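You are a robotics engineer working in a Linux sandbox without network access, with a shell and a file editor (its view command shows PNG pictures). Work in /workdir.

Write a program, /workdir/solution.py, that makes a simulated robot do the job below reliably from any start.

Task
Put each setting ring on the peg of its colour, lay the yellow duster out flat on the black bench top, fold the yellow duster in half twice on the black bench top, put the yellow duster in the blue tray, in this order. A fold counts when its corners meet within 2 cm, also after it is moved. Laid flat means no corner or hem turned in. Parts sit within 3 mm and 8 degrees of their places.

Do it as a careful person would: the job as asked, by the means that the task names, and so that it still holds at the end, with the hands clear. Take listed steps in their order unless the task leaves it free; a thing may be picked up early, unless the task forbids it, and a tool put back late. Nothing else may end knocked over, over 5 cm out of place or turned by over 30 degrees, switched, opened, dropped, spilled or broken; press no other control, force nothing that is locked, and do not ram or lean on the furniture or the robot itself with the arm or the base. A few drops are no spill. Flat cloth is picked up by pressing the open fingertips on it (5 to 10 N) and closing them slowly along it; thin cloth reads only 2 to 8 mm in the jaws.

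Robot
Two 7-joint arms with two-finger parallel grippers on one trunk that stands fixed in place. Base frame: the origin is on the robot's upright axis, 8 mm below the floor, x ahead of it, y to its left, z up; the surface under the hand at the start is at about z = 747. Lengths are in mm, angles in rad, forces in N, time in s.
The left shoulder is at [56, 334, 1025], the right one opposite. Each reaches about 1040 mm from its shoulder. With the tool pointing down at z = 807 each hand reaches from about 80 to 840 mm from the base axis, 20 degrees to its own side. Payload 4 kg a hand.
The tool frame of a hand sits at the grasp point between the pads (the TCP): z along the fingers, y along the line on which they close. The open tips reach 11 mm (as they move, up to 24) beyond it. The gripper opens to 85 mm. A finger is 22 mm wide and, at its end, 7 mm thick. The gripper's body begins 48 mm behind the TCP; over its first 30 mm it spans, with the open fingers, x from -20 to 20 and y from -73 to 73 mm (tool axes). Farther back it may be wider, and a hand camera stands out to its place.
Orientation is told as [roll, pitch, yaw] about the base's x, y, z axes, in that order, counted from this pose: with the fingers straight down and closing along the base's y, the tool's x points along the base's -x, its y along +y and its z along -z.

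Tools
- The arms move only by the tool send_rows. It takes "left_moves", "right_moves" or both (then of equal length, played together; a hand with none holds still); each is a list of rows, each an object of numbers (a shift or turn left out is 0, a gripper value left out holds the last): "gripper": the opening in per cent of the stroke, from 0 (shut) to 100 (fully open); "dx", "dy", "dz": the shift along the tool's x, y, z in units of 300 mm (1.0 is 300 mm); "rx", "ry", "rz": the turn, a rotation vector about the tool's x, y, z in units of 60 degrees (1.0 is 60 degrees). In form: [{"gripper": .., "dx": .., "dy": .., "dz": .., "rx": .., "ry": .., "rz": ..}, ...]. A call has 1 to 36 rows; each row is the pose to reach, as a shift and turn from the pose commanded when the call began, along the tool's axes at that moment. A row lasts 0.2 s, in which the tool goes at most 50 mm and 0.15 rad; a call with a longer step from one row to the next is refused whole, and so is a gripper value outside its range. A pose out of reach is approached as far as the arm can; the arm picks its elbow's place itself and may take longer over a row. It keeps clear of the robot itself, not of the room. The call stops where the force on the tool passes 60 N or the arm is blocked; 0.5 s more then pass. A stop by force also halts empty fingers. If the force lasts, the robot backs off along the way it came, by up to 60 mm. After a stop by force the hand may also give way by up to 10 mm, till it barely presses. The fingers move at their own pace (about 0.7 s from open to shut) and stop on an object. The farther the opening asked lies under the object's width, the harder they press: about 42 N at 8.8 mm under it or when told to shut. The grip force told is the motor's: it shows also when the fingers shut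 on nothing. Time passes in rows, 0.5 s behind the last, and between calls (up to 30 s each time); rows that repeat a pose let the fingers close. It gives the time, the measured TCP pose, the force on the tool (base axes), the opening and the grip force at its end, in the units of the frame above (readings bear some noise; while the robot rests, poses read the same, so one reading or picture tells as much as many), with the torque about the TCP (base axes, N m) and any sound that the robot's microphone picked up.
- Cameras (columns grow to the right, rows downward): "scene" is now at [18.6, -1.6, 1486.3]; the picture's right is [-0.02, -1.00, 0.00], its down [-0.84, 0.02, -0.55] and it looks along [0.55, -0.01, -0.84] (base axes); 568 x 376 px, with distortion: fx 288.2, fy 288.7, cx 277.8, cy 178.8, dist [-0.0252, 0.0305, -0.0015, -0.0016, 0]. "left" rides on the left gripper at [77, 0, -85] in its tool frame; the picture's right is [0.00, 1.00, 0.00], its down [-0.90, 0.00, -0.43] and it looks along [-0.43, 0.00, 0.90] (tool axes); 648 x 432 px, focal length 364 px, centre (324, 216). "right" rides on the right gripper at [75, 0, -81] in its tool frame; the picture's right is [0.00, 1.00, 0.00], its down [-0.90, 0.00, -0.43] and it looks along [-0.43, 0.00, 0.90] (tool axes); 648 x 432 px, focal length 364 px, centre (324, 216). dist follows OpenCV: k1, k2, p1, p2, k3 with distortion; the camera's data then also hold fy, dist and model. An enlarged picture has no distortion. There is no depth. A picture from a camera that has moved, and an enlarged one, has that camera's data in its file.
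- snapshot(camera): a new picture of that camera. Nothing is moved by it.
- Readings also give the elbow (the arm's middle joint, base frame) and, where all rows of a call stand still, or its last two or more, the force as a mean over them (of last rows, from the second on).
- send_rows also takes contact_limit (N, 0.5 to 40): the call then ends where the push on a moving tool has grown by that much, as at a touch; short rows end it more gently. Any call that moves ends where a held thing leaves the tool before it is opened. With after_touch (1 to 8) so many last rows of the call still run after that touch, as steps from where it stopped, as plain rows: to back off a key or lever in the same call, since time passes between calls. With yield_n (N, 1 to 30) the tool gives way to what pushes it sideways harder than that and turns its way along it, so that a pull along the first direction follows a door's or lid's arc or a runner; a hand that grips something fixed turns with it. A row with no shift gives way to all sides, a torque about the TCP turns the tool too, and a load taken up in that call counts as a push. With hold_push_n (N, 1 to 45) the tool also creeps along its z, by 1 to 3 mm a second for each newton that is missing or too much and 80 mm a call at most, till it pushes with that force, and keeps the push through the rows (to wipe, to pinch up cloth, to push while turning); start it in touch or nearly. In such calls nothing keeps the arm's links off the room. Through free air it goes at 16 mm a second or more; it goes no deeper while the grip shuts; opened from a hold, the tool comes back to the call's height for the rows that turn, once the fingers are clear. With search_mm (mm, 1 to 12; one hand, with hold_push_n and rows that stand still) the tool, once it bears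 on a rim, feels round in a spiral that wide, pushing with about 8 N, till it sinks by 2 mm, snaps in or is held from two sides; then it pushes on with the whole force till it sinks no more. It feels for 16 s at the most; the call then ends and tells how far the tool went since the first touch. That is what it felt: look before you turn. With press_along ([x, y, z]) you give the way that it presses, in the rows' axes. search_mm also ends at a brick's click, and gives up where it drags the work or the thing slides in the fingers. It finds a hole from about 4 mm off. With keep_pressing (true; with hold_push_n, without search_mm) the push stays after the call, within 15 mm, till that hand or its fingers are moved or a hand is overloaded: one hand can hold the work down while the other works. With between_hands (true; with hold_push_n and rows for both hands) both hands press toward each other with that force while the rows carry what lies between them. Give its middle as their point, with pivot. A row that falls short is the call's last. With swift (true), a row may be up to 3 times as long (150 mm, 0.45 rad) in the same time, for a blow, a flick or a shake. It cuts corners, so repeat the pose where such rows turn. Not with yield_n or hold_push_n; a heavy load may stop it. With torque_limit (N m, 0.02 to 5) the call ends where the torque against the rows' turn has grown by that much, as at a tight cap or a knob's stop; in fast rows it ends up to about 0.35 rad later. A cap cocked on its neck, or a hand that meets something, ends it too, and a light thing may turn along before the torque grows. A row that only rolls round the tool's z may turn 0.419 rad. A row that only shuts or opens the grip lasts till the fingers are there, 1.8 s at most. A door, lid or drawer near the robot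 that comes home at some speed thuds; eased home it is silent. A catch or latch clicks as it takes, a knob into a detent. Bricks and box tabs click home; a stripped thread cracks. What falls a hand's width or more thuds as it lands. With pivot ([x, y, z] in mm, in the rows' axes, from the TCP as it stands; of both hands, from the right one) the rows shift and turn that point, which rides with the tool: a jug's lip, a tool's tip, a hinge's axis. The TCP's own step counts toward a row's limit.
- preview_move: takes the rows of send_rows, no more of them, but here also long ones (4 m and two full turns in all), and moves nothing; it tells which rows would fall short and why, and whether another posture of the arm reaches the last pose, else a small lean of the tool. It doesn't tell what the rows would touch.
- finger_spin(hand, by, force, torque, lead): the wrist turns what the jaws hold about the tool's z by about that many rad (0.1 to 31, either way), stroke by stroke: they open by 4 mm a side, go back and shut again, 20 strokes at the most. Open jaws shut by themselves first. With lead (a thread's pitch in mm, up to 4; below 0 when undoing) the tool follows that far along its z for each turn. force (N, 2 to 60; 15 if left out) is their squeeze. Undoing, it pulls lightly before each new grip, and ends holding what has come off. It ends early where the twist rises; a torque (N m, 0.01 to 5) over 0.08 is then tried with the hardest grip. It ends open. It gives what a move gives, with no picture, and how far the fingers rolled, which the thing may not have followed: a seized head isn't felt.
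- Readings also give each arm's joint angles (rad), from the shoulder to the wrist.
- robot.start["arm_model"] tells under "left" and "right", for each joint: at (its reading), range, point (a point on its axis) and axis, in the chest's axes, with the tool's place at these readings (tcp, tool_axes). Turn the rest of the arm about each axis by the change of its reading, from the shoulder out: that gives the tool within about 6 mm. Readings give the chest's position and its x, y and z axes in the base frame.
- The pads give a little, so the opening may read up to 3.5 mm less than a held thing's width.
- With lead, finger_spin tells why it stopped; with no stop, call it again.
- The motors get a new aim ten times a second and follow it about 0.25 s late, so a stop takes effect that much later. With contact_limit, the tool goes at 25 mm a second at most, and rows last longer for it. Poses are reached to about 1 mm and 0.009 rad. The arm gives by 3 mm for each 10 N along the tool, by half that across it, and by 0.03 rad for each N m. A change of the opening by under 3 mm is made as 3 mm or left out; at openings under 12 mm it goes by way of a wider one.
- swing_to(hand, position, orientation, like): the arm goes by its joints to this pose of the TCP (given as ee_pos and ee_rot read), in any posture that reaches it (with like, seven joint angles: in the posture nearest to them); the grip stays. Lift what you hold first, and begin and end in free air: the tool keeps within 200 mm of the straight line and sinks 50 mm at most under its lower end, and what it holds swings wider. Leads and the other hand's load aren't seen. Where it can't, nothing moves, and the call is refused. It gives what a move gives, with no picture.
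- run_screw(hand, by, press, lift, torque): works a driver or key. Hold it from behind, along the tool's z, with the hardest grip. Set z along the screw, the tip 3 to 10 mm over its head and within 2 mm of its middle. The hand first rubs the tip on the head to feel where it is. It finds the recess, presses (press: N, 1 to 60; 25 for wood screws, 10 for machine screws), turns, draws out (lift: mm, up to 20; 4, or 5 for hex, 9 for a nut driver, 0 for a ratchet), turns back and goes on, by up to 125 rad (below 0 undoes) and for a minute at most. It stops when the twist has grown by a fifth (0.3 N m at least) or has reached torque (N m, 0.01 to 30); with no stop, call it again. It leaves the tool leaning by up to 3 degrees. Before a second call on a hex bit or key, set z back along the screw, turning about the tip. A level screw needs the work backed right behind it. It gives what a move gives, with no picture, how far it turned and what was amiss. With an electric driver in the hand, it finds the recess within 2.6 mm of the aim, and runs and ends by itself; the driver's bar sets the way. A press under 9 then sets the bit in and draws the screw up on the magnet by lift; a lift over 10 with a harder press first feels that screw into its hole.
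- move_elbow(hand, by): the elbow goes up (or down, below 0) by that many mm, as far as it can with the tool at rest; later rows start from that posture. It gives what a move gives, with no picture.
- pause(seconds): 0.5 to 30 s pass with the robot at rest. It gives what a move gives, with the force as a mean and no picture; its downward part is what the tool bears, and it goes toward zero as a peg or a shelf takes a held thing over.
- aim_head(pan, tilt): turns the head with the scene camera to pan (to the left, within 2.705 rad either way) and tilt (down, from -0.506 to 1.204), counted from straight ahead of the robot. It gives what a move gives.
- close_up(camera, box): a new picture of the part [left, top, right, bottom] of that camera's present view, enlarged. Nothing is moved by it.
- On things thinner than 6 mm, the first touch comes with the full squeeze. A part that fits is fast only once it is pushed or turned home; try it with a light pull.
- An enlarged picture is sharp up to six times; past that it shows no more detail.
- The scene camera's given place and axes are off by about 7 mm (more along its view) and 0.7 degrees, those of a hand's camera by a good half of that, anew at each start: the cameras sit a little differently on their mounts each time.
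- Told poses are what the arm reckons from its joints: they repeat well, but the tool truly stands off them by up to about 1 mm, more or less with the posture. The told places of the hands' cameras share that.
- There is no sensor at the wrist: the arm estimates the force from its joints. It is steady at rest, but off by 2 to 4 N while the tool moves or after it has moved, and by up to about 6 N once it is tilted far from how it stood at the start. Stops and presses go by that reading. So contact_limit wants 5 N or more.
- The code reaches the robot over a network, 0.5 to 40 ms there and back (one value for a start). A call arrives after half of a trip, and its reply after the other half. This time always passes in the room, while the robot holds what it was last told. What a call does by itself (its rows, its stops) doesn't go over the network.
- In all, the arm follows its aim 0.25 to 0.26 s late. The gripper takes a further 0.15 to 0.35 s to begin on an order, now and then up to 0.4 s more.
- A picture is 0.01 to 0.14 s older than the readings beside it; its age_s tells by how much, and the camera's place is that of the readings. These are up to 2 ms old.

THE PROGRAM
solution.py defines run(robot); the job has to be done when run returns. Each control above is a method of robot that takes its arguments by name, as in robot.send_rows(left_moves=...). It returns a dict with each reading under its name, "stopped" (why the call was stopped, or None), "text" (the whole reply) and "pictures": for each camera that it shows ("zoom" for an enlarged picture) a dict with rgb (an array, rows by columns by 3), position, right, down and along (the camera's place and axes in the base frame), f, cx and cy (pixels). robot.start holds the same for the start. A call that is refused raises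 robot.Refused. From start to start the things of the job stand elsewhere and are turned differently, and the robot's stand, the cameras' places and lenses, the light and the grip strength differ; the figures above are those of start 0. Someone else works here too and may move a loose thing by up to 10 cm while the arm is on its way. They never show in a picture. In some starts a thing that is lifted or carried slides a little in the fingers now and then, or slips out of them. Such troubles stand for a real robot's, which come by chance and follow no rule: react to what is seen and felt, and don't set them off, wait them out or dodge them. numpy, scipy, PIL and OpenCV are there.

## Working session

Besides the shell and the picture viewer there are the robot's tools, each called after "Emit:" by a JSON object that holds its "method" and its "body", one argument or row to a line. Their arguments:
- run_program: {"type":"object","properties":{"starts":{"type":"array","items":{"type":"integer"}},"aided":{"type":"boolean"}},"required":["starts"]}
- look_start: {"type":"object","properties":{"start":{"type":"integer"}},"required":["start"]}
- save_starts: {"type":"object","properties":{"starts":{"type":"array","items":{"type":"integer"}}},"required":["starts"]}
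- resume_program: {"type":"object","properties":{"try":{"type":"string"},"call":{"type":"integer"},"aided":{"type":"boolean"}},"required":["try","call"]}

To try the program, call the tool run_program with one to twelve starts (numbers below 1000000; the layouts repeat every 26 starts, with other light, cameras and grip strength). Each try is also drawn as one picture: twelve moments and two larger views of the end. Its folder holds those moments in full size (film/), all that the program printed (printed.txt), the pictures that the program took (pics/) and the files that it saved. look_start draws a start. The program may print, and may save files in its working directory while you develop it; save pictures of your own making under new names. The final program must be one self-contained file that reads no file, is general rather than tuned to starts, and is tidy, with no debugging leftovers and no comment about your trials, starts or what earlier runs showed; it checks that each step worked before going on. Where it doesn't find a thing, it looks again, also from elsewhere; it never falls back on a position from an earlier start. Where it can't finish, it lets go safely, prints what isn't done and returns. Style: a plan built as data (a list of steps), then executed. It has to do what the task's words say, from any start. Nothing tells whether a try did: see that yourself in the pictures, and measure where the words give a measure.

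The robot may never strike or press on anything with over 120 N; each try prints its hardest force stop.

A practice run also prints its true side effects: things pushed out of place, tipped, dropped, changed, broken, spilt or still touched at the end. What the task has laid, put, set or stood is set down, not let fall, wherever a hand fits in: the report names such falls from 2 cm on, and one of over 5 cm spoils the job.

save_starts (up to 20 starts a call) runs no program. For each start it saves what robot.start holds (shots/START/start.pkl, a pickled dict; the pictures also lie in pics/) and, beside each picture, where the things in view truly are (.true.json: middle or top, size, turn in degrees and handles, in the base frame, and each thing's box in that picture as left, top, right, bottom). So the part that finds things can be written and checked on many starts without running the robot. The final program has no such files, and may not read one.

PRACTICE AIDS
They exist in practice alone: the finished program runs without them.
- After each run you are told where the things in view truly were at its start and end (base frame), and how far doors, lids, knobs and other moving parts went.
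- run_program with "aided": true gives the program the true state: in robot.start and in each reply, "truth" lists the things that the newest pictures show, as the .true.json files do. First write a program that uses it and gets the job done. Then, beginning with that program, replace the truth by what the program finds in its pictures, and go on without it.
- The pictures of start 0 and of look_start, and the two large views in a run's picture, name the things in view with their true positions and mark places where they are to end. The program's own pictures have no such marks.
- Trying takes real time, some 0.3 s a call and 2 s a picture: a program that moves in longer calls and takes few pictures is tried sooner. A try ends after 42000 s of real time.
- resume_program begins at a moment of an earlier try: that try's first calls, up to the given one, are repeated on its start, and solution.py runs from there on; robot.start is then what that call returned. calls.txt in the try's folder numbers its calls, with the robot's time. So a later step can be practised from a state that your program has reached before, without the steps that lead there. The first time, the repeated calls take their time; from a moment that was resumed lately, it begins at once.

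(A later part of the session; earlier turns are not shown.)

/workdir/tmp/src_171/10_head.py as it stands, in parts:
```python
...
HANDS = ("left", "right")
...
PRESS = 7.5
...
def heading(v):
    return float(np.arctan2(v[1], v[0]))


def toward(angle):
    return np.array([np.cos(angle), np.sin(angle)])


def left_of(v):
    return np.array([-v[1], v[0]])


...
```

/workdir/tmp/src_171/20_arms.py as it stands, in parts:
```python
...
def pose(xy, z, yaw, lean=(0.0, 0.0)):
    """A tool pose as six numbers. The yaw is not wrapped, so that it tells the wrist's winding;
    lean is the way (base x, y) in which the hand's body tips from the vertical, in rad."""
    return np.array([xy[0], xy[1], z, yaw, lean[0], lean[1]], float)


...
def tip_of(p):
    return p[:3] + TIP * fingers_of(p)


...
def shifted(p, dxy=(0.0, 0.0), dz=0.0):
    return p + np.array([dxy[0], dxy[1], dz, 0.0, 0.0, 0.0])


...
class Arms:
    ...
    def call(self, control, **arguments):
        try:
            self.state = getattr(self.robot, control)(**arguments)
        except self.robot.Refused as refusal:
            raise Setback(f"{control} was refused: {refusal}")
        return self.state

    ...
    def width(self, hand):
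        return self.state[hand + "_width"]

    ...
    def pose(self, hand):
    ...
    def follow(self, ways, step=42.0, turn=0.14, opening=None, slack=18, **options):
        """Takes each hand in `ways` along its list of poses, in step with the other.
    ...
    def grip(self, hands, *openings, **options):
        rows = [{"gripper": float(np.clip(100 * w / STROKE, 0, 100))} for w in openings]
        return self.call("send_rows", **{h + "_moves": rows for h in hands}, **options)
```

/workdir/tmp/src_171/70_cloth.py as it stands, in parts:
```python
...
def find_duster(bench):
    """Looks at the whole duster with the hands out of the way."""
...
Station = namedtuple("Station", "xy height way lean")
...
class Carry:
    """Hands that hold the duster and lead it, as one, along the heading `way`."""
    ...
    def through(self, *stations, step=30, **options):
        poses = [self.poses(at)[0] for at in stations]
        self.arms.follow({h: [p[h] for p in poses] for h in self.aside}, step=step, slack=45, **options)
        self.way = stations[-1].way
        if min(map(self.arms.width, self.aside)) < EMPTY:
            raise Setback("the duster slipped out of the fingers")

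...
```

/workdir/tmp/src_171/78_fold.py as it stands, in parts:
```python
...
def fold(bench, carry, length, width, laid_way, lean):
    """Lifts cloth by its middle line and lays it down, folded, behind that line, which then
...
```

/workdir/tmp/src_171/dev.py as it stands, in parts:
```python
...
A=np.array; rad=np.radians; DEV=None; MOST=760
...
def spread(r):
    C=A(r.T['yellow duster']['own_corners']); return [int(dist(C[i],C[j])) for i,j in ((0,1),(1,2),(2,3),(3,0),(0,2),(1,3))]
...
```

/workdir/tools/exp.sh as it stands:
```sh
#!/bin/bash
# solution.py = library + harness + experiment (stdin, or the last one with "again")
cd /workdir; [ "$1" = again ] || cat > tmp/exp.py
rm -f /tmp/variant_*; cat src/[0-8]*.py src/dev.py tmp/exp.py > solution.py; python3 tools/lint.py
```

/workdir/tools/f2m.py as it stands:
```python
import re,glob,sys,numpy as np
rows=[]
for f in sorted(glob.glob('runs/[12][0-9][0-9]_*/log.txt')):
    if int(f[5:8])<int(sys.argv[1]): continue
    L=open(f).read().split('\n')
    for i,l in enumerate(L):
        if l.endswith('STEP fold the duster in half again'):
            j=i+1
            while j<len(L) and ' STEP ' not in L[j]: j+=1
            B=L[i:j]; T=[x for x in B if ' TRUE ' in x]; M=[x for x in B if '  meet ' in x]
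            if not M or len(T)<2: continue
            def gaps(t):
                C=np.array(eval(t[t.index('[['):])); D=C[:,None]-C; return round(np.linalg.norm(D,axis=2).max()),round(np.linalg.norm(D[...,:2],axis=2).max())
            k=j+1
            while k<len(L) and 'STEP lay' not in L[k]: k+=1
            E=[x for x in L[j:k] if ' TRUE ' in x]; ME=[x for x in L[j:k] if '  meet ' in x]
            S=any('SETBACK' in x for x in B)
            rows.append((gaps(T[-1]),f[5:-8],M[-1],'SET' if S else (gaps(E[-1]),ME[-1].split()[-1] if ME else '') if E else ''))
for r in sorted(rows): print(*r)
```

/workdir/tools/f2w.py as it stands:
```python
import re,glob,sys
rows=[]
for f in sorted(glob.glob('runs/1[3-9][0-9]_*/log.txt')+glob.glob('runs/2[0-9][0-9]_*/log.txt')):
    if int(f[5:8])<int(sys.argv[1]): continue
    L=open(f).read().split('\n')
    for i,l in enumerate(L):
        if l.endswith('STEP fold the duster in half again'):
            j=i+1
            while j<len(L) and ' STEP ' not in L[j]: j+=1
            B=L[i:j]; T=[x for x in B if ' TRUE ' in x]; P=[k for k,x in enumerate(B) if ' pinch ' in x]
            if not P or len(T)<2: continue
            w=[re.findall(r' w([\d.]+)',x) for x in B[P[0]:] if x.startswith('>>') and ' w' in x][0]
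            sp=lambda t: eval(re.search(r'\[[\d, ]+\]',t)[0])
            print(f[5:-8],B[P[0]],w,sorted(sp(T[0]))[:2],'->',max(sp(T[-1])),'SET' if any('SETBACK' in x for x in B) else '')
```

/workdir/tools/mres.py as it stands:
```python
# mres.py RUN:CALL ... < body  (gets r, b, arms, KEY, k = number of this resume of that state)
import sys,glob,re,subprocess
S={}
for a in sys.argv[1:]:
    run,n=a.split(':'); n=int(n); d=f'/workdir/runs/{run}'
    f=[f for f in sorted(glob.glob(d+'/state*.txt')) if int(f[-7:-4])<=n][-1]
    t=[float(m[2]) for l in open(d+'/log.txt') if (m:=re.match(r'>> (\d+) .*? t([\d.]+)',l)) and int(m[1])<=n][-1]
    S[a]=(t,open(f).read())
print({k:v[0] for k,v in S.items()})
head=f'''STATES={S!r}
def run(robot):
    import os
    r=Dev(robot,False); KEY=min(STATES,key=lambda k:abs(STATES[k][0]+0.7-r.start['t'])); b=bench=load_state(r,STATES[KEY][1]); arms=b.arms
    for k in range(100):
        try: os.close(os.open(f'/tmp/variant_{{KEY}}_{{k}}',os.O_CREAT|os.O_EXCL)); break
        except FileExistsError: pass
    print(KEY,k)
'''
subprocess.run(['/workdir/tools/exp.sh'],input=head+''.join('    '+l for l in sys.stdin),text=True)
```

Emit:
{"method": "run_program", "body": {
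  "starts": [208,209,210,211,212,213,214,216,217,218,219,222],
  "aided": true
}}

```text
start 208: the program crashed; ended at 1602 s after 761 calls; force stops 0; side effects: gc cloth is still touched; picture: runs/171_start208/film.png
truly, at the start (base frame, mm): wooden peg stand middle [696.0, 267.0, 749.0], turned 75.0 degrees; white-banded setting ring middle [662.0, 455.0, 737.0], turned 118.0 degrees; blue-banded setting ring middle [471.0, 411.0, 737.0], turned -167.0 degrees; green-banded setting ring middle [348.0, 120.0, 737.0], turned -132.0 degrees; red-banded setting ring middle [406.0, 462.0, 737.0], turned -8.0 degrees; yellow duster middle [745.0, -38.0, 752.0], its own corners [[665.0, 9.0, 731.0], [665.0, -128.0, 731.0], [812.0, -10.0, 757.0], [707.0, 97.0, 731.0]], 23% lying open; black bench top top [636.0, -14.0, 730.0], turned -86.0 degrees; tray top [559.0, -272.0, 734.0], turned -99.0 degrees; blue tray middle [559.0, -272.0, 743.0], turned -99.0 degrees; orange rubber stop middle [480.0, 702.0, 739.0], turned -86.0 degrees; brass thumb nut middle [545.0, 706.0, 738.0], turned -86.0 degrees; brass thumb nut middle [610.0, 711.0, 738.0], turned -86.0 degrees; brass thumb nut middle [347.0, 744.0, 738.0], turned -86.0 degrees
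truly, at the end (base frame, mm): wooden peg stand middle [693.0, 263.0, 749.0], turned 74.0 degrees; white-banded setting ring middle [670.0, 181.0, 755.0], turned 157.0 degrees; blue-banded setting ring middle [683.0, 230.0, 755.0], turned -140.0 degrees; green-banded setting ring middle [698.0, 283.0, 755.0], turned -52.0 degrees; red-banded setting ring middle [714.0, 340.0, 755.0], turned 1.0 degrees; yellow duster middle [443.0, 76.0, 733.0], its own corners [[284.0, -111.0, 731.0], [573.0, -93.0, 733.0], [548.0, 260.0, 735.0], [263.0, 238.0, 744.0]], 87% lying open; black bench top top [636.0, -14.0, 730.0], turned -86.0 degrees; tray top [559.0, -272.0, 734.0], turned -99.0 degrees; blue tray middle [559.0, -272.0, 743.0], turned -99.0 degrees
# 44 Could not put the white ring on its peg this time: stopped in row 7 (left hand): the held thing left the tool; the commanded pose is now the measured one
# 92 Could not put the green ring on its peg this time: stopped in row 11 (left hand): the held thing left the tool; the commanded pose is now the measured one
# 103 Could not put the green ring on its peg this time: the green ring is no longer where it was seen
# 393 Could not fold the duster in half again this time: the corners of the second fold do not meet
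# 426 Could not lay the duster out flat this time: the fingers did not catch the cloth
# 587 Could not fold the duster in half again this time: the corners of the second fold do not meet
dev guard

start 209: the program crashed; ended at 1610 s after 761 calls; force stops 0; side effects: gc cloth is still touched; picture: runs/171_start209/film.png
truly, at the start (base frame, mm): wooden peg stand middle [647.0, 88.0, 765.0], turned -159.0 degrees; white-banded setting ring middle [449.0, 249.0, 753.0], turned -54.0 degrees; blue-banded setting ring middle [354.0, 320.0, 753.0], turned 133.0 degrees; green-banded setting ring middle [613.0, 334.0, 753.0], turned -107.0 degrees; red-banded setting ring middle [864.0, 133.0, 753.0], turned 12.0 degrees; yellow duster middle [693.0, -189.0, 768.0], its own corners [[619.0, -131.0, 747.0], [582.0, -246.0, 747.0], [770.0, -194.0, 748.0], [721.0, -86.0, 747.0]], 23% lying open; black bench top top [629.0, -133.0, 746.0], turned -92.0 degrees; tray top [598.0, -478.0, 750.0], turned -122.0 degrees; blue tray middle [598.0, -478.0, 758.0], turned -122.0 degrees
truly, at the end (base frame, mm): wooden peg stand middle [645.0, 89.0, 765.0], turned -159.0 degrees; white-banded setting ring middle [724.0, 118.0, 771.0], turned -54.0 degrees; blue-banded setting ring middle [677.0, 101.0, 771.0], turned 80.0 degrees; green-banded setting ring middle [626.0, 81.0, 771.0], turned -125.0 degrees; red-banded setting ring middle [570.0, 60.0, 771.0], turned 3.0 degrees; yellow duster middle [522.0, -2.0, 995.0], its own corners [[551.0, -70.0, 841.0], [517.0, -157.0, 1138.0], [508.0, 166.0, 1100.0], [507.0, 162.0, 835.0]], 9% lying open; black bench top top [629.0, -133.0, 746.0], turned -92.0 degrees; tray top [598.0, -478.0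, 750.0], turned -122.0 degrees
# 441 Could not lay the duster out flat this time: the fingers did not catch the cloth
# 510 Could not lay the duster out flat this time: the duster is no longer where it was seen
# 640 Could not lay the duster out flat this time: the fingers did not catch the cloth
dev guard

start 210: the program ran to its end; ended at 449 s after 256 calls; force stops 0; side effects: none; picture: runs/171_start210/film.png
truly, at the start (base frame, mm): wooden peg stand middle [708.0, 314.0, 756.0], turned 77.0 degrees; white-banded setting ring middle [381.0, 311.0, 744.0], turned 66.0 degrees; blue-banded setting ring middle [580.0, 163.0, 744.0], turned 99.0 degrees; green-banded setting ring middle [480.0, 262.0, 744.0], turned 164.0 degrees; red-banded setting ring middle [471.0, 157.0, 744.0], turned 156.0 degrees; yellow duster middle [744.0, 46.0, 761.0], its own corners [[683.0, 96.0, 741.0], [650.0, -27.0, 738.0], [785.0, 75.0, 810.0], [795.0, 161.0, 738.0]], 22% lying open; black bench top top [672.0, -27.0, 737.0], turned -86.0 degrees; tray top [607.0, -284.0, 741.0], turned -85.0 degrees; blue tray middle [607.0, -284.0, 749.0], turned -85.0 degrees
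truly, at the end (base frame, mm): wooden peg stand middle [707.0, 312.0, 756.0], turned 77.0 degrees; white-banded setting ring middle [688.0, 229.0, 762.0], turned 111.0 degrees; blue-banded setting ring middle [699.0, 278.0, 762.0], turned 149.0 degrees; green-banded setting ring middle [711.0, 331.0, 762.0], turned -152.0 degrees; red-banded setting ring middle [724.0, 390.0, 762.0], turned -148.0 degrees; yellow duster middle [604.0, -288.0, 745.0], its own corners [[513.0, -210.0, 746.0], [509.0, -212.0, 745.0], [512.0, -209.0, 744.0], [516.0, -206.0, 742.0]], 26% lying open; black bench top top [672.0, -27.0, 737.0], turned -86.0 degrees; tray top [607.0, -284.0, 741.0], turned -85.0 degrees; blue tray middle [607.0, -284.0, 749.0], turned -85.0 degrees; brass thumb nut middle [374.0, 727.0, 745.0], turned -86.0 degrees; orange rubber stop middle [507.0, 687.0, 745.0], turned -86.0 degrees
All steps are done.
[4, 4, 5, 6, 2, 9]

start 211: the program crashed; ended at 1691 s after 761 calls; force stops 0; side effects: gc cloth is still touched; picture: runs/171_start211/film.png
truly, at the start (base frame, mm): wooden peg stand middle [649.0, 282.0, 758.0], turned 119.0 degrees; white-banded setting ring middle [493.0, 508.0, 746.0], turned 89.0 degrees; blue-banded setting ring middle [476.0, 345.0, 746.0], turned 65.0 degrees; green-banded setting ring middle [618.0, 473.0, 746.0], turned 40.0 degrees; red-banded setting ring middle [414.0, 344.0, 746.0], turned 134.0 degrees; yellow duster middle [741.0, -23.0, 761.0], its own corners [[682.0, 19.0, 740.0], [662.0, -120.0, 740.0], [776.0, 4.0, 800.0], [758.0, 110.0, 740.0]], 20% lying open; black bench top top [639.0, 21.0, 739.0], turned -92.0 degrees; tray top [576.0, -284.0, 743.0], turned -91.0 degrees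; blue tray middle [576.0, -284.0, 752.0], turned -91.0 degrees; orange rubber stop middle [553.0, 749.0, 748.0], turned -92.0 degrees
truly, at the end (base frame, mm): wooden peg stand middle [650.0, 282.0, 758.0], turned 119.0 degrees; white-banded setting ring middle [692.0, 207.0, 764.0], turned 41.0 degrees; blue-banded setting ring middle [667.0, 251.0, 764.0], turned 40.0 degrees; green-banded setting ring middle [640.0, 299.0, 764.0], turned 5.0 degrees; red-banded setting ring middle [611.0, 352.0, 764.0], turned 116.0 degrees; yellow duster middle [529.0, -18.0, 995.0], its own corners [[628.0, -97.0, 863.0], [552.0, 137.0, 826.0], [514.0, 154.0, 1088.0], [491.0, -122.0, 1097.0]], 11% lying open; black bench top top [639.0, 21.0, 739.0], turned -92.0 degrees; tray top [576.0, -284.0, 743.0], turned -91.0 degrees; blue tray middle [576.0, -284.0, 752.0], turned -91.0 degrees
# 51 Could not put the white ring on its peg this time: the white ring has shifted in the fingers
# 132 Could not lay the duster out flat this time: stopped in row 4 (right hand): the held thing left the tool; the commanded pose is now the measured one
# 174 Could not lay the duster out flat this time: stopped in row 15 (left hand): the held thing left the tool; the commanded pose is now the measured one
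# 313 Could not lay the duster out flat this time: the duster slipped out of the fingers
# 331 Could not lay the duster out flat this time: the duster slipped out of the fingers
# 349 Could not lay the duster out flat this time: the duster slipped out of the fingers
# 657 Could not fold the duster in half again this time: the corners of the second fold do not meet
dev guard

start 212: the program crashed; ended at 1576 s after 761 calls; force stops 0; side effects: gc cloth is still touched; picture: runs/171_start212/film.png
truly, at the start (base frame, mm): wooden peg stand middle [756.0, 307.0, 757.0], turned -103.0 degrees; white-banded setting ring middle [636.0, 167.0, 745.0], turned 34.0 degrees; blue-banded setting ring middle [582.0, 121.0, 745.0], turned -87.0 degrees; green-banded setting ring middle [509.0, 41.0, 745.0], turned 97.0 degrees; red-banded setting ring middle [538.0, 317.0, 745.0], turned -87.0 degrees; yellow duster middle [734.0, -12.0, 760.0], its own corners [[618.0, 13.0, 739.0], [682.0, -128.0, 739.0], [766.0, 18.0, 795.0], [691.0, 137.0, 760.0]], 22% lying open; black bench top top [691.0, -23.0, 738.0], turned -84.0 degrees; tray top [611.0, -299.0, 742.0], turned -86.0 degrees; blue tray middle [611.0, -299.0, 751.0], turned -86.0 degrees
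truly, at the end (base frame, mm): wooden peg stand middle [755.0, 306.0, 757.0], turned -103.0 degrees; blue-banded setting ring middle [763.0, 340.0, 763.0], turned -27.0 degrees; green-banded setting ring middle [750.0, 287.0, 763.0], turned -176.0 degrees; red-banded setting ring middle [737.0, 228.0, 763.0], turned -53.0 degrees; yellow duster middle [483.0, 48.0, 744.0], its own corners [[556.0, 216.0, 749.0], [553.0, -28.0, 755.0], [433.0, -11.0, 739.0], [291.0, 171.0, 742.0]], 60% lying open; tray top [611.0, -299.0, 742.0], turned -86.0 degrees; blue tray middle [611.0, -299.0, 751.0], turned -86.0 degrees
# 43 Could not put the white ring on its peg this time: the white ring is no longer where it was seen
# 89 Could not put the green ring on its peg this time: stopped in row 8 (left hand): the held thing left the tool; the commanded pose is now the measured one
# 110 Could not put the green ring on its peg this time: stopped in row 6 (left hand): the held thing left the tool; the commanded pose is now the measured one
# 345 Could not fold the duster in half again this time: the corners of the second fold do not meet
# 358 Could not lay the duster out flat this time: the duster slipped out of the fingers
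# 560 Could not put the duster in the tray this time: the folds have come apart
dev guard

start 213: the program ran to its end; ended at 481 s after 270 calls; force stops 0; side effects: none; picture: runs/171_start213/film.png
truly, at the start (base frame, mm): wooden peg stand middle [687.0, 196.0, 764.0], turned 122.0 degrees; white-banded setting ring middle [386.0, 174.0, 752.0], turned -158.0 degrees; blue-banded setting ring middle [613.0, -3.0, 752.0], turned -176.0 degrees; green-banded setting ring middle [560.0, 192.0, 752.0], turned -94.0 degrees; red-banded setting ring middle [574.0, 353.0, 752.0], turned 134.0 degrees; yellow duster middle [712.0, -58.0, 764.0], its own corners [[628.0, -46.0, 747.0], [660.0, -179.0, 746.0], [759.0, -30.0, 746.0], [649.0, 37.0, 746.0]], 25% lying open; black bench top top [658.0, -97.0, 745.0], turned -88.0 degrees; tray top [694.0, -447.0, 749.0], turned -123.0 degrees
truly, at the end (base frame, mm): wooden peg stand middle [686.0, 197.0, 764.0], turned 122.0 degrees; white-banded setting ring middle [732.0, 125.0, 770.0], turned -154.0 degrees; blue-banded setting ring middle [705.0, 167.0, 770.0], turned -170.0 degrees; green-banded setting ring middle [675.0, 214.0, 770.0], turned -96.0 degrees; red-banded setting ring middle [643.0, 265.0, 770.0], turned 119.0 degrees; yellow duster middle [688.0, -452.0, 753.0], its own corners [[648.0, -338.0, 755.0], [646.0, -340.0, 754.0], [649.0, -339.0, 753.0], [655.0, -337.0, 750.0]], 26% lying open; black bench top top [658.0, -97.0, 745.0], turned -88.0 degrees; tray top [694.0, -447.0, 749.0], turned -123.0 degrees; brass thumb nut middle [397.0, 671.0, 753.0], turned -88.0 degrees; blue push knob middle [390.0, 741.0, 758.0], turned -88.0 degrees
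# 112 Could not lay the duster out flat this time: the fingers did not catch the cloth
All steps are done.
[3, 3, 7, 8, 2, 10]

start 214: the program crashed; ended at 1661 s after 761 calls; force stops 0; side effects: none; picture: runs/171_start214/film.png
truly, at the start (base frame, mm): wooden peg stand middle [615.0, 225.0, 765.0], turned -57.0 degrees; white-banded setting ring middle [784.0, 464.0, 753.0], turned 170.0 degrees; blue-banded setting ring middle [593.0, 458.0, 753.0], turned 163.0 degrees; green-banded setting ring middle [483.0, 218.0, 753.0], turned -155.0 degrees; red-banded setting ring middle [539.0, 424.0, 753.0], turned 0.0 degrees; yellow duster middle [652.0, -13.0, 770.0], its own corners [[585.0, 2.0, 747.0], [597.0, -118.0, 747.0], [722.0, -19.0, 747.0], [618.0, 112.0, 749.0]], 19% lying open; black bench top top [641.0, 14.0, 746.0], turned -92.0 degrees; tray top [628.0, -373.0, 750.0], turned -94.0 degrees; blue tray middle [628.0, -373.0, 758.0], turned -94.0 degrees
truly, at the end (base frame, mm): wooden peg stand middle [615.0, 225.0, 765.0], turned -57.0 degrees; white-banded setting ring middle [569.0, 296.0, 771.0], turned 138.0 degrees; blue-banded setting ring middle [596.0, 254.0, 771.0], turned 130.0 degrees; green-banded setting ring middle [626.0, 208.0, 771.0], turned -159.0 degrees; red-banded setting ring middle [659.0, 157.0, 771.0], turned -27.0 degrees; yellow duster middle [389.0, -20.0, 748.0], its own corners [[270.0, -198.0, 756.0], [217.0, 133.0, 747.0], [552.0, 165.0, 748.0], [560.0, -185.0, 755.0]], 91% lying open; black bench top top [641.0, 14.0, 746.0], turned -92.0 degrees; tray top [628.0, -373.0, 750.0], turned -94.0 degrees; blue tray middle [628.0, -373.0, 758.0], turned -94.0 degrees
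# 231 Could not fold the duster in half again this time: the corners of the second fold do not meet
# 314 Could not lay the duster out flat this time: the fingers did not catch the cloth
# 516 Could not fold the duster in half again this time: the corners of the second fold do not meet
# 549 Could not lay the duster out flat this time: the fingers did not catch the cloth
# 560 Could not lay the duster out flat this time: stopped in row 6 (right hand): the held thing left the tool; the commanded pose is now the measured one
# 757 Could not lay the duster out flat this time: the fingers did not catch the cloth
dev guard

start 216: the program crashed; ended at 1616 s after 761 calls; force stops 0; side effects: gc cloth is still touched; picture: runs/171_start216/film.png
truly, at the start (base frame, mm): wooden peg stand middle [624.0, 130.0, 755.0], turned -124.0 degrees; white-banded setting ring middle [511.0, 290.0, 743.0], turned -84.0 degrees; blue-banded setting ring middle [461.0, 189.0, 743.0], turned 108.0 degrees; green-banded setting ring middle [716.0, 340.0, 743.0], turned -166.0 degrees; red-banded setting ring middle [413.0, 70.0, 743.0], turned -103.0 degrees; yellow duster middle [774.0, -171.0, 754.0], its own corners [[715.0, -105.0, 738.0], [644.0, -203.0, 736.0], [850.0, -207.0, 736.0], [871.0, -85.0, 736.0]], 28% lying open; black bench top top [651.0, -173.0, 736.0], turned -96.0 degrees; tray top [638.0, -469.0, 740.0], turned -127.0 degrees; blue tray middle [638.0, -469.0, 748.0], turned -127.0 degrees
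truly, at the end (base frame, mm): wooden peg stand middle [621.0, 129.0, 755.0], turned -124.0 degrees; white-banded setting ring middle [670.0, 199.0, 761.0], turned -58.0 degrees; blue-banded setting ring middle [641.0, 158.0, 761.0], turned 144.0 degrees; green-banded setting ring middle [610.0, 112.0, 761.0], turned -118.0 degrees; red-banded setting ring middle [576.0, 63.0, 761.0], turned -44.0 degrees; yellow duster middle [419.0, -123.0, 743.0], its own corners [[244.0, -268.0, 742.0], [505.0, -263.0, 750.0], [465.0, -3.0, 777.0], [258.0, -75.0, 764.0]], 62% lying open; black bench top top [651.0, -173.0, 736.0], turned -96.0 degrees; tray top [638.0, -469.0, 740.0], turned -127.0 degrees; blue tray middle [638.0, -469.0, 748.0], turned -127.0 degrees
# 80 Could not put the green ring on its peg this time: stopped in row 7 (left hand): the held thing left the tool; the commanded pose is now the measured one
# 109 Could not put the red ring on its peg this time: stopped in row 7 (left hand): the held thing left the tool; the commanded pose is now the measured one
# 289 Could not put the duster in the tray this time: the folds have come apart
# 643 Could not put the duster in the tray this time: the folds have come apart
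# 691 Could not lay the duster out flat this time: the duster slipped out of the fingers
dev guard

start 217: the program ran to its end; ended at 691 s after 353 calls; force stops 0; side effects: none; picture: runs/171_start217/film.png
truly, at the start (base frame, mm): wooden peg stand middle [789.0, 281.0, 768.0], turned 131.0 degrees; white-banded setting ring middle [579.0, 310.0, 756.0], turned -133.0 degrees; blue-banded setting ring middle [624.0, 371.0, 756.0], turned 71.0 degrees; green-banded setting ring middle [484.0, 404.0, 756.0], turned -122.0 degrees; red-banded setting ring middle [524.0, -19.0, 756.0], turned 67.0 degrees; yellow duster middle [706.0, -18.0, 769.0], its own corners [[628.0, 49.0, 750.0], [592.0, -69.0, 750.0], [768.0, -21.0, 750.0], [783.0, 56.0, 754.0]], 25% lying open; black bench top top [627.0, -67.0, 749.0], turned -88.0 degrees; tray top [509.0, -389.0, 753.0], turned -57.0 degrees; blue tray middle [509.0, -389.0, 762.0], turned -57.0 degrees; orange rubber stop middle [492.0, 653.0, 758.0], turned -88.0 degrees; brass thumb nut middle [557.0, 656.0, 757.0], turned -88.0 degrees; brass thumb nut middle [622.0, 658.0, 757.0], turned -88.0 degrees
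truly, at the end (base frame, mm): wooden peg stand middle [787.0, 282.0, 768.0], turned 131.0 degrees; white-banded setting ring middle [843.0, 217.0, 774.0], turned -144.0 degrees; blue-banded setting ring middle [810.0, 256.0, 774.0], turned 56.0 degrees; green-banded setting ring middle [775.0, 297.0, 774.0], turned -140.0 degrees; red-banded setting ring middle [735.0, 343.0, 774.0], turned 100.0 degrees; yellow duster middle [495.0, -381.0, 757.0], its own corners [[501.0, -261.0, 762.0], [494.0, -263.0, 762.0], [500.0, -261.0, 759.0], [501.0, -262.0, 754.0]], 26% lying open; black bench top top [627.0, -67.0, 749.0], turned -88.0 degrees; tray top [509.0, -389.0, 753.0], turned -57.0 degrees; blue tray middle [509.0, -389.0, 762.0], turned -57.0 degrees; brass thumb nut middle [360.0, 699.0, 757.0], turned -88.0 degrees; orange rubber stop middle [492.0, 653.0, 758.0], turned -88.0 degrees
# 95 Could not put the red ring on its peg this time: stopped in row 4 (left hand): the held thing left the tool; the commanded pose is now the measured one
# 131 Could not lay the duster out flat this time: the fingers did not catch the cloth
# 143 Could not lay the duster out flat this time: the fingers did not catch the cloth
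All steps are done.
[7, 7, 5, 8, 3, 10]

start 218: the program ran to its end; ended at 530 s after 299 calls; force stops 0; side effects: none; picture: runs/171_start218/film.png
truly, at the start (base frame, mm): wooden peg stand middle [558.0, 244.0, 758.0], turned -180.0 degrees; white-banded setting ring middle [577.0, 385.0, 746.0], turned -27.0 degrees; blue-banded setting ring middle [492.0, 14.0, 746.0], turned 60.0 degrees; green-banded setting ring middle [714.0, 307.0, 746.0], turned -79.0 degrees; red-banded setting ring middle [550.0, 140.0, 746.0], turned 39.0 degrees; yellow duster middle [778.0, -69.0, 758.0], its own corners [[692.0, -46.0, 739.0], [706.0, -173.0, 739.0], [837.0, -49.0, 785.0], [783.0, 42.0, 745.0]], 23% lying open; black bench top top [635.0, -117.0, 739.0], turned -94.0 degrees; tray top [637.0, -435.0, 743.0], turned -96.0 degrees; orange rubber stop middle [579.0, 614.0, 747.0], turned -94.0 degrees; brass thumb nut middle [644.0, 609.0, 747.0], turned -94.0 degrees; brass thumb nut middle [709.0, 604.0, 747.0], turned -94.0 degrees
truly, at the end (base frame, mm): wooden peg stand middle [556.0, 244.0, 758.0], turned -180.0 degrees; white-banded setting ring middle [641.0, 244.0, 764.0], turned -49.0 degrees; blue-banded setting ring middle [591.0, 243.0, 764.0], turned 87.0 degrees; green-banded setting ring middle [536.0, 244.0, 764.0], turned -87.0 degrees; red-banded setting ring middle [476.0, 243.0, 764.0], turned 49.0 degrees; yellow duster middle [636.0, -444.0, 749.0], its own corners [[558.0, -351.0, 746.0], [555.0, -358.0, 745.0], [554.0, -361.0, 746.0], [562.0, -359.0, 750.0]], 25% lying open; black bench top top [635.0, -117.0, 739.0], turned -94.0 degrees; tray top [637.0, -435.0, 743.0], turned -96.0 degrees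; brass thumb nut middle [454.0, 673.0, 747.0], turned -94.0 degrees; blue tray middle [637.0, -435.0, 751.0], turned -96.0 degrees
# 191 Could not lay the duster out flat this time: the duster is no longer where it was seen
All steps are done.
[7, 3, 9, 9, 10, 8]

start 219: the program ran to its end; ended at 882 s after 442 calls; force stops 0; side effects: none; picture: runs/171_start219/film.png
truly, at the start (base frame, mm): wooden peg stand middle [682.0, 263.0, 762.0], turned 68.0 degrees; white-banded setting ring middle [506.0, 71.0, 750.0], turned 10.0 degrees; blue-banded setting ring middle [537.0, -95.0, 750.0], turned 19.0 degrees; green-banded setting ring middle [564.0, 229.0, 750.0], turned 72.0 degrees; red-banded setting ring middle [603.0, 61.0, 750.0], turned -93.0 degrees; yellow duster middle [796.0, -115.0, 762.0], its own corners [[716.0, -72.0, 744.0], [719.0, -225.0, 744.0], [886.0, -114.0, 744.0], [744.0, -24.0, 744.0]], 27% lying open; black bench top top [647.0, -167.0, 743.0], turned -95.0 degrees; tray top [555.0, -392.0, 747.0], turned -100.0 degrees; blue tray middle [555.0, -392.0, 755.0], turned -100.0 degrees; orange rubber stop middle [606.0, 565.0, 751.0], turned -95.0 degrees
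truly, at the end (base frame, mm): wooden peg stand middle [681.0, 261.0, 762.0], turned 68.0 degrees; white-banded setting ring middle [649.0, 182.0, 768.0], turned 72.0 degrees; blue-banded setting ring middle [668.0, 229.0, 768.0], turned 92.0 degrees; green-banded setting ring middle [688.0, 279.0, 768.0], turned 113.0 degrees; red-banded setting ring middle [710.0, 335.0, 768.0], turned -43.0 degrees; yellow duster middle [559.0, -387.0, 751.0], its own corners [[497.0, -290.0, 754.0], [489.0, -291.0, 753.0], [492.0, -284.0, 754.0], [494.0, -284.0, 748.0]], 25% lying open; black bench top top [647.0, -167.0, 743.0], turned -95.0 degrees; tray top [555.0, -392.0, 747.0], turned -100.0 degrees; blue tray middle [555.0, -392.0, 755.0], turned -100.0 degrees; brass thumb nut middle [481.0, 627.0, 751.0], turned -95.0 degrees; orange rubber stop middle [606.0, 565.0, 751.0], turned -95.0 degrees
# 116 Could not lay the duster out flat this time: the duster slipped out of the fingers
# 226 Could not lay the duster out flat this time: the fingers did not catch the cloth
# 262 Could not lay the duster out flat this time: the duster slipped out of the fingers
All steps are done.
[8, 7, 6, 9, 7, 9]

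start 222: the program ran to its end; ended at 1192 s after 606 calls; force stops 0; side effects: none; picture: runs/171_start222/film.png
truly, at the start (base frame, mm): wooden peg stand middle [782.0, 269.0, 767.0], turned -66.0 degrees; white-banded setting ring middle [505.0, 34.0, 755.0], turned -17.0 degrees; blue-banded setting ring middle [599.0, 357.0, 755.0], turned 52.0 degrees; green-banded setting ring middle [665.0, 415.0, 755.0], turned 0.0 degrees; red-banded setting ring middle [473.0, 92.0, 755.0], turned -71.0 degrees; yellow duster middle [704.0, -37.0, 765.0], its own corners [[630.0, -11.0, 749.0], [610.0, -136.0, 749.0], [755.0, -22.0, 749.0], [707.0, 117.0, 753.0]], 27% lying open; black bench top top [645.0, -54.0, 748.0], turned -86.0 degrees; tray top [741.0, -383.0, 752.0], turned -81.0 degrees
truly, at the end (base frame, mm): wooden peg stand middle [782.0, 269.0, 767.0], turned -66.0 degrees; white-banded setting ring middle [748.0, 347.0, 773.0], turned -11.0 degrees; blue-banded setting ring middle [768.0, 301.0, 773.0], turned 23.0 degrees; green-banded setting ring middle [789.0, 251.0, 773.0], turned -31.0 degrees; red-banded setting ring middle [814.0, 196.0, 773.0], turned -62.0 degrees; yellow duster middle [733.0, -387.0, 756.0], its own corners [[634.0, -320.0, 753.0], [633.0, -324.0, 754.0], [631.0, -326.0, 766.0], [636.0, -327.0, 771.0]], 25% lying open; black bench top top [645.0, -54.0, 748.0], turned -86.0 degrees; tray top [741.0, -383.0, 752.0], turned -81.0 degrees; brass thumb nut middle [357.0, 704.0, 756.0], turned -86.0 degrees; orange rubber stop middle [489.0, 662.0, 756.0], turned -86.0 degrees
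# 199 Could not fold the duster in half this time: the duster slipped out of the fingers
# 206 Could not fold the duster in half this time: the duster no longer lies flat
# 330 Could not fold the duster in half again this time: the corners of the second fold do not meet
# 370 Could not lay the duster out flat this time: the duster slipped out of the fingers
# 384 Could not lay the duster out flat this time: the fingers did not catch the cloth
# 419 Could not lay the duster out flat this time: the fingers did not catch the cloth
All steps are done.
[4, 12, 7, 19, 14, 17]
```

```bash
cd /workdir; python3 tools/f2m.py 171; python3 tools/f2w.py 171; python3 tools/bias.py 171 171 | head -3; export PYTHONPATH=$PYTHONPATH:tools; cat tools/f2c.py | head -20
```

```text
(8, 7) 171_start210 #221   meet 9.82 1.63 ((10, 9), '10.0')
(8, 7) 171_start217 #318   meet 8.52 6.43 ((11, 7), '5.75')
(8, 8) 171_start219 #407   meet 7.37 10.3 ((10, 9), '12.13')
(9, 8) 171_start213 #235   meet 8.93 2.24 ((10, 9), '6.71')
(10, 8) 171_start212 #529   meet 5.13 9.27 ((15, 14), '21.37')
(12, 11) 171_start218 #264   meet 9.54 14.21 ((11, 11), '13.91')
(14, 11) 171_start216 #258   meet 8.38 8.6 ((17, 15), '21.4')
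(17, 7) 171_start216 #612   meet 8.26 10.63 ((20, 6), '20.7')
(18, 7) 171_start222 #571   meet 6.55 5.0 ((19, 7), '8.23')
(18, 16) 171_start222 #330   meet 14.24 10.49 SET
(21, 19) 171_start214 #516   meet 20.45 26.63 SET
(27, 26) 171_start208 #393   meet 18.35 30.61 SET
(29, 29) 171_start208 #587   meet 20.14 31.4 SET
(30, 30) 171_start214 #231   meet 24.24 33.6 SET
(43, 43) 171_start212 #345   meet 24.21 46.62 SET
(74, 74) 171_start211 #657   meet 30.68 75.21 SET
171_start208 #379   pinch [5.6, 3.6] ['3.6', '3.6'] [3, 5] -> 26 SET
171_start208 #573   pinch [4.0, 3.6] ['4.0', '3.6'] [5, 7] -> 29 SET
171_start210 #207   pinch [4.3, 5.3] ['4.3', '4.7'] [5, 5] -> 8 
171_start211 #643   pinch [6.1, 4.1] ['4.1', '3.7'] [5, 6] -> 74 SET
171_start212 #331   pinch [4.4, 4.4] ['3.2', '4.4'] [3, 6] -> 43 SET
171_start212 #515   pinch [3.6, 3.2] ['3.6', '3.2'] [3, 7] -> 10 
171_start213 #221   pinch [3.4, 5.3] ['3.4', '3.4'] [5, 6] -> 8 
171_start214 #217   pinch [4.1, 3.6] ['4.1', '4.3'] [4, 7] -> 30 SET
171_start214 #502   pinch [4.3, 4.1] ['4.3', '4.1'] [3, 9] -> 20 SET
171_start216 #244   pinch [4.0, 4.8] ['4.0', '3.2'] [5, 8] -> 13 
171_start216 #597   pinch [4.0, 3.5] ['4.0', '3.5'] [6, 12] -> 16 
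171_start217 #304   pinch [6.0, 5.2] ['4.8', '4.8'] [3, 6] -> 8 
171_start218 #250   pinch [3.6, 4.3] ['3.6', '4.3'] [7, 9] -> 11 
171_start219 #393   pinch [5.6, 4.7] ['5.3', '4.7'] [5, 10] -> 8 
171_start222 #315   pinch [4.7, 4.3] ['5.0', '4.3'] [3, 6] -> 17 SET
171_start222 #556   pinch [4.7, 4.3] ['4.7', '4.0'] [4, 8] -> 17 
9 F1 lower-upper far,near [[1.9, -1.3], [1.4, -4.8]]
median [[-2.2, -1.8, 1.0], [-4.6, -3.6, 5.0], [-4.8, 1.5, 6.0]] sd [[2.0, 4.6, 1.7], [2.7, 3.4, 3.2], [2.9, 3.9, 4.8]]
median [[-2.0, -2.7, 2.0], [-3.5, -5.8, 5.0], [0.6, -4.0, 8.0]] sd [[2.0, 3.6, 2.1], [6.0, 2.7, 5.2], [5.0, 3.0, 5.6]]
# close views of the open corner after F2
import re,glob,sys,numpy as np,pickle,cv2
ims=[]
for run in sorted(sum([glob.glob(f'/workdir/runs/{p}*') for p in sys.argv[1:]],[])):
    S={s['n']:s for s in pickle.load(open(run+'/shapes.pkl','rb'))}
    for part in open(run+'/log.txt').read().split(' STEP '):
        T=re.findall(r'#(\d+) TRUE \S+ (\[.*?\])',part)
        if part.startswith('fold the duster in half again') and 'runway' in part and len(T)>1:
            im=cv2.imread(f'{run}/v{int(T[-1][0]):03d}.png')[20:-10,90:-90].copy()
            cv2.putText(im,f"{run.split('/')[-1]} {T[-1][0]} ={max(eval(T[-1][1]))}",(5,18),0,0.6,(255,255,255),2); ims.append(im)
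while len(ims)%4: ims.append(ims[0]*0)
cv2.imwrite('/workdir/tmp/a.png',np.vstack([np.hstack(ims[i:i+4]) for i in range(0,len(ims),4)]))
```

```bash
cd /workdir && python3 tools/f2c.py 171 && for s in 208 211 212 214; do grep -A40 "STEP fold the duster in half again" runs/171_start$s/log.txt | grep -E "TRUE 0.(5|2)|grips .*right|runway" | awk '!seen[$2 $3 $4 $5]++' | cut -c1-150 | head -8; done
```

```text
#373 TRUE 0.51 [5, 358, 3, 352, 354, 356] [[250, 156, 732], [246, 152, 731], [604, 153, 731], [602, 155, 732]]
#373   grips ('left', [424.7, 129.3], [270.1,   0. ,  -0. ]) ('right', [424.9,   8.2], [90.1, -0. ,  0. ]) 13.1
#379   runway [492.2   4.4] 3.66 -10.36
#385 TRUE 0.27 [5, 22, 20, 10, 27, 6] [[346, 89, 737], [343, 86, 734], [329, 68, 734], [345, 81, 731]]
#385   grips ('right', [355.8,  74.6], [228.7,  -0. ,  -0. ]) inf
#393 TRUE 0.27 [3, 23, 21, 9, 26, 6] [[344, 89, 736], [343, 86, 735], [328, 68, 733], [345, 81, 731]]
#567 TRUE 0.51 [7, 352, 5, 356, 358, 350] [[248, 153, 731], [254, 157, 732], [606, 155, 736], [604, 150, 734]]
#567   grips ('left', [425.9, 129.2], [269.4,  -0. ,  -0. ]) ('right', [424.6,   9.3], [89.4,  0. ,  0. ]) 11.92
#637 TRUE 0.51 [5, 353, 6, 352, 356, 349] [[627, 123, 750], [624, 119, 748], [271, 124, 740], [275, 128, 742]]
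#637   grips ('left', [448.3,  99.2], [269.5,  -0. ,  -0. ]) ('right', [447.3, -19.6], [89.5,  0. ,  0. ]) 10.78
#643   runway [483.5  47.8] -1.83 -11.26
#649 TRUE 0.27 [44, 28, 18, 54, 72, 12] [[386, 169, 740], [348, 146, 740], [328, 126, 740], [343, 136, 745]]
#649   grips ('right', [359.8, 134. ], [223.2,  -0. ,  -0. ]) inf
#657 TRUE 0.27 [44, 30, 19, 55, 74, 11] [[386, 169, 740], [348, 146, 740], [326, 125, 740], [342, 136, 741]]
#325 TRUE 0.51 [3, 356, 6, 353, 358, 351] [[640, 169, 746], [639, 166, 744], [290, 93, 741], [294, 98, 741]]
#325   grips ('left', [472.4, 108.5], [282.,   0.,  -0.]) ('right', [497.6, -10.7], [102.,  -0.,   0.]) 13.86
#331   runway [460.1  26.8] 5.71 -7.97
#337 TRUE 0.27 [6, 37, 30, 12, 42, 7] [[311, 108, 742], [310, 102, 742], [288, 72, 743], [305, 97, 743]]
#337   grips ('right', [325.5,  96.9], [230.7,  -0. ,  -0. ]) inf
#509 TRUE 0.51 [3, 357, 7, 355, 360, 352] [[642, 169, 745], [640, 167, 743], [290, 92, 743], [294, 98, 743]]
#509   grips ('left', [471.6, 108.5], [282.7,   0. ,  -0. ]) ('right', [498.4, -10.7], [102.7,  -0. ,   0. ]) 14.15
#521 TRUE 0.26 [5, 10, 8, 8, 11, 10] [[309, 101, 741], [307, 96, 741], [303, 98, 750], [311, 101, 749]]
#211 TRUE 0.51 [7, 357, 4, 355, 358, 354] [[267, 95, 748], [267, 88, 747], [623, 55, 747], [620, 54, 750]]
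#211   grips ('left', [440.7,  49.1], [263.7,  -0. ,  -0. ]) ('right', [427.5, -70.1], [83.7,  0. ,  0. ]) 11.98
#217   runway [483.9  17.6] -2.06 -11.15
#223 TRUE 0.27 [9, 24, 24, 10, 30, 2] [[348, 113, 751], [346, 104, 749], [323, 96, 749], [346, 104, 747]]
#223   grips ('right', [336.2,  85.1], [222.9,  -0. ,  -0. ]) inf
#231 TRUE 0.27 [8, 24, 24, 10, 30, 1] [[348, 113, 751], [346, 105, 748], [323, 96, 749], [346, 104, 747]]
#495 TRUE 0.51 [9, 357, 3, 354, 356, 355] [[257, 106, 755], [256, 101, 747], [613, 103, 747], [611, 104, 750]]
#495   grips ('left', [432.9,  79.5], [269.5,  -0. ,  -0. ]) ('right', [431.7, -38.6], [89.5,  0. ,  0. ]) 10.06
```

View /workdir/tmp/a.png

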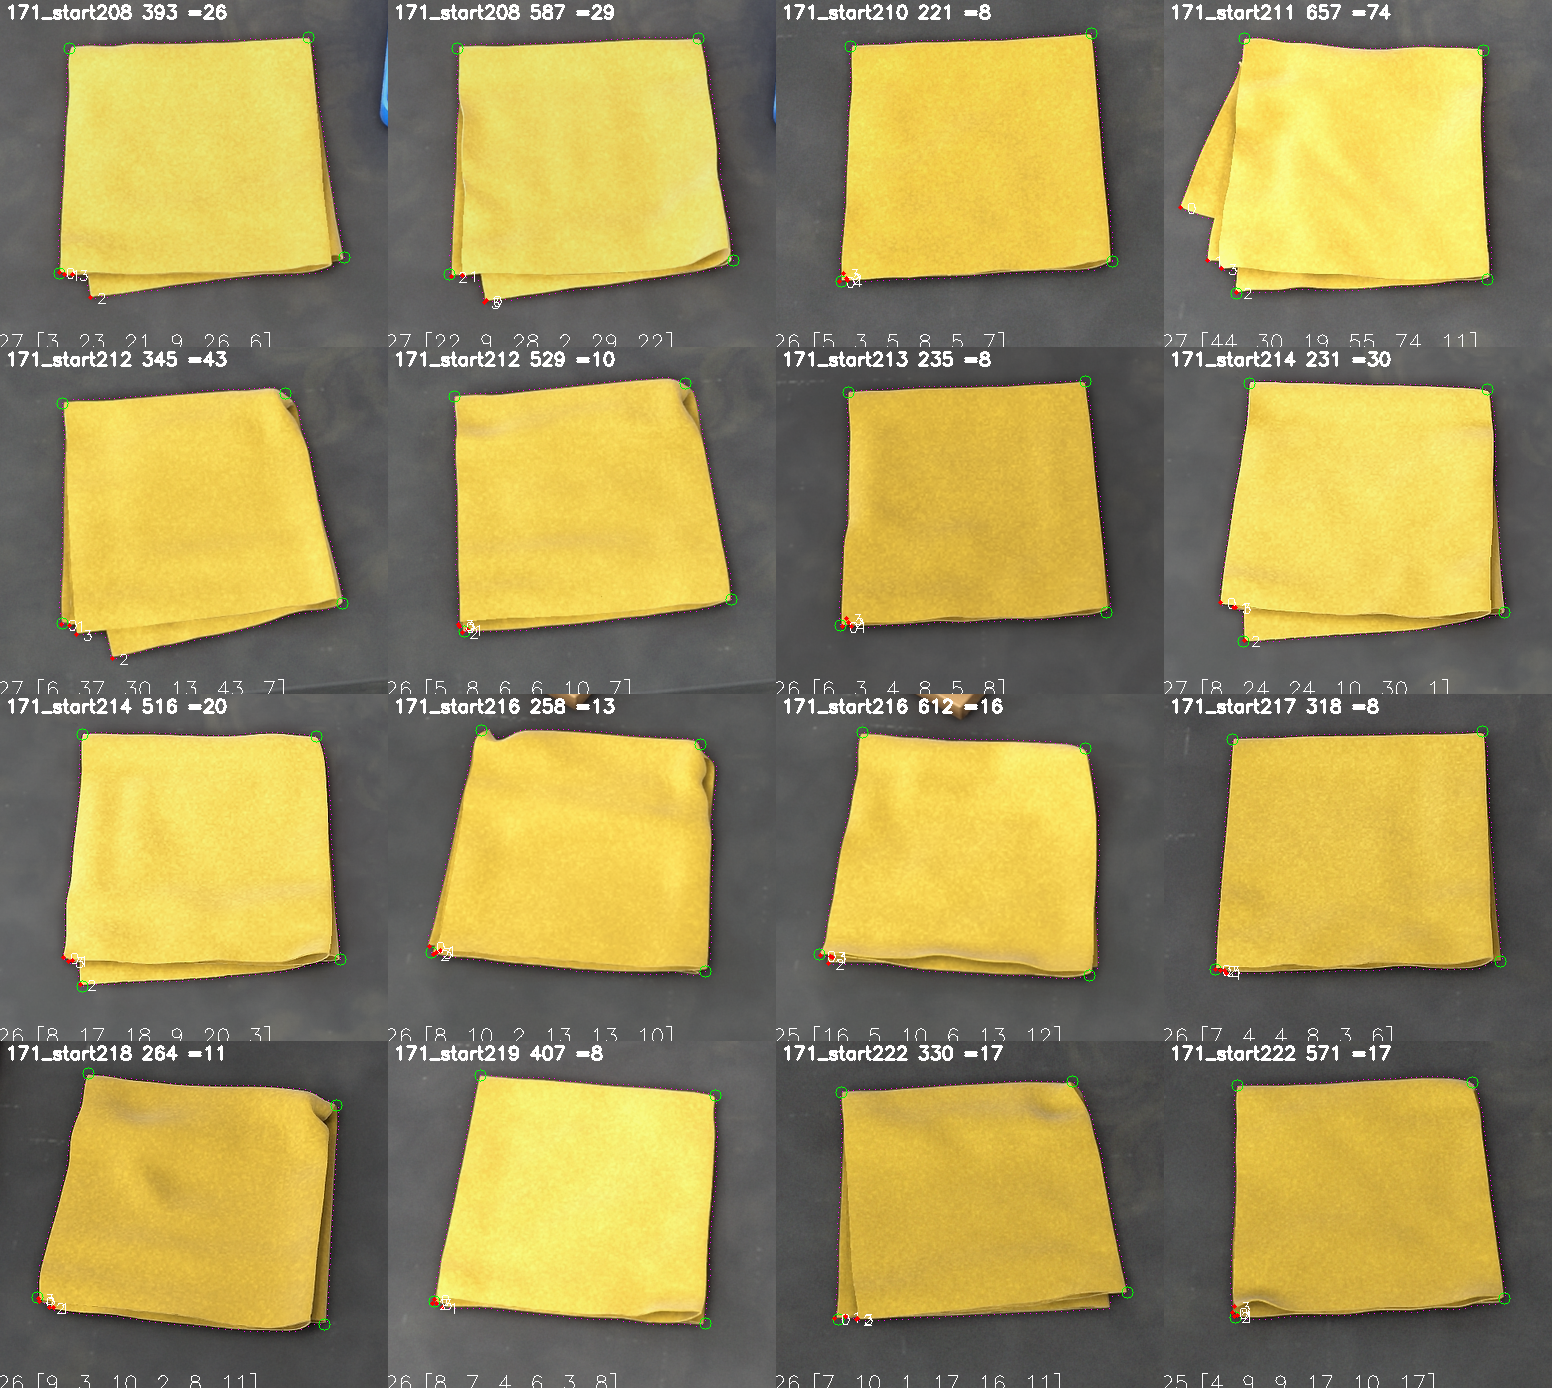

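```bash
cd /workdir && export PYTHONPATH=$PYTHONPATH:tools && cat > tmp/body.py <<'E'
W=lambda: [arms.width(h) for h in HANDS]
way=heading(tip_of(arms.pose('left'))[:2]-tip_of(arms.pose('right'))[:2])-np.pi/2
def C(): return A(r.T['yellow duster']['own_corners'])[:,:2]@A([toward(way),left_of(toward(way))]).T
C0=C()
def note(t):
    o=r.close_up(camera='left',box=[204,170,444,330]); cv2.imwrite(f'w{r.n:03d}.png',o['pictures']['zoom']['rgb'][:,:,::-1])
    print(t,W(),np.round(C()-C0)[:,0].astype(int).tolist())
def both(L,R,P=PRESS): arms.call('send_rows',left_moves=[{'gripper':float(w/0.85)} for w in L],right_moves=[{'gripper':float(w/0.85)} for w in R],hold_push_n=P)
def replace(dl,dr,span=68):
    arms.follow({h:[shifted(arms.pose(h),dz=10),shifted(arms.pose(h),d*left_of(toward(way)),10)] for h,d in (('left',dl),('right',dr))},opening=span)
    arms.grip(HANDS,span)
V=VARIANTS[k]
if V=='lead':
    both([68]*7,[68]*7); both([68]*7,np.linspace(68,14,7)); note('r'); both(np.linspace(68,14,7),[14]*7); note('l')
if V=='hem':
    replace(20,0); both([68]*10,[68]*10); both(np.linspace(68,41,4),np.linspace(68,41,4)); note(41); both(np.linspace(32,14,3),np.linspace(32,14,3)); note(14)
both([0]*3,[0]*3)
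carry=Carry(b,HANDS,way)
carry.through(Station(carry.start,60,way,0)); note(60)
fold(b,carry,b.duster_side/2,b.duster_side/2,heading(b.front[1]),0.5); find_duster(b)
print(V,spread(r))
E
(echo "VARIANTS=['lead','hem']"; cat tmp/body.py) | python3 tools/mres.py 153_start156:232 153_start158:278
```

```text
{'153_start156:232': 425.6, '153_start158:278': 511.4}
```

Emit:
{"method": "resume_program", "body": {
  "try": "153_start156",
  "call": 232,
  "aided": true
}}

```text
start 156: the program ran to its end; ended at 455 s after 17 calls; force stops 0; side effects: none; picture: runs/172_start156/film.png
truly, at the start (base frame, mm): wooden peg stand middle [696.0, 267.0, 761.0], turned 75.0 degrees; white-banded setting ring middle [662.0, 454.0, 749.0], turned 118.0 degrees; blue-banded setting ring middle [471.0, 411.0, 749.0], turned -167.0 degrees; green-banded setting ring middle [348.0, 120.0, 749.0], turned -132.0 degrees; red-banded setting ring middle [406.0, 462.0, 749.0], turned -8.0 degrees; yellow duster middle [745.0, -39.0, 764.0], its own corners [[665.0, 9.0, 743.0], [665.0, -128.0, 743.0], [812.0, -10.0, 768.0], [707.0, 97.0, 743.0]], 23% lying open; black bench top top [636.0, -14.0, 742.0], turned -86.0 degrees; tray top [559.0, -272.0, 746.0], turned -99.0 degrees; blue tray middle [559.0, -272.0, 754.0], turned -99.0 degrees
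truly, at the end (base frame, mm): wooden peg stand middle [694.0, 265.0, 761.0], turned 75.0 degrees; white-banded setting ring middle [671.0, 183.0, 767.0], turned -96.0 degrees; blue-banded setting ring middle [685.0, 231.0, 767.0], turned -140.0 degrees; green-banded setting ring middle [699.0, 285.0, 767.0], turned -59.0 degrees; red-banded setting ring middle [715.0, 342.0, 767.0], turned 1.0 degrees; yellow duster middle [394.0, 34.0, 747.0], its own corners [[308.0, 116.0, 743.0], [303.0, 110.0, 744.0], [301.0, 109.0, 751.0], [308.0, 108.0, 752.0]], 25% lying open; black bench top top [636.0, -14.0, 742.0], turned -86.0 degrees; tray top [559.0, -272.0, 746.0], turned -99.0 degrees; blue tray middle [559.0, -272.0, 754.0], turned -99.0 degrees; orange rubber stop middle [480.0, 702.0, 750.0], turned -86.0 degrees; brass thumb nut middle [347.0, 744.0, 750.0], turned -86.0 degrees
153_start156:232 0
r [68.0, 14.4] [-5, -4, 5, 4]
l [15.2, 14.1] [-22, -20, 27, 27]
60 [4.0, 4.8] [-57, -53, 52, 53]
lead [7, 7, 7, 12, 12, 9]
```

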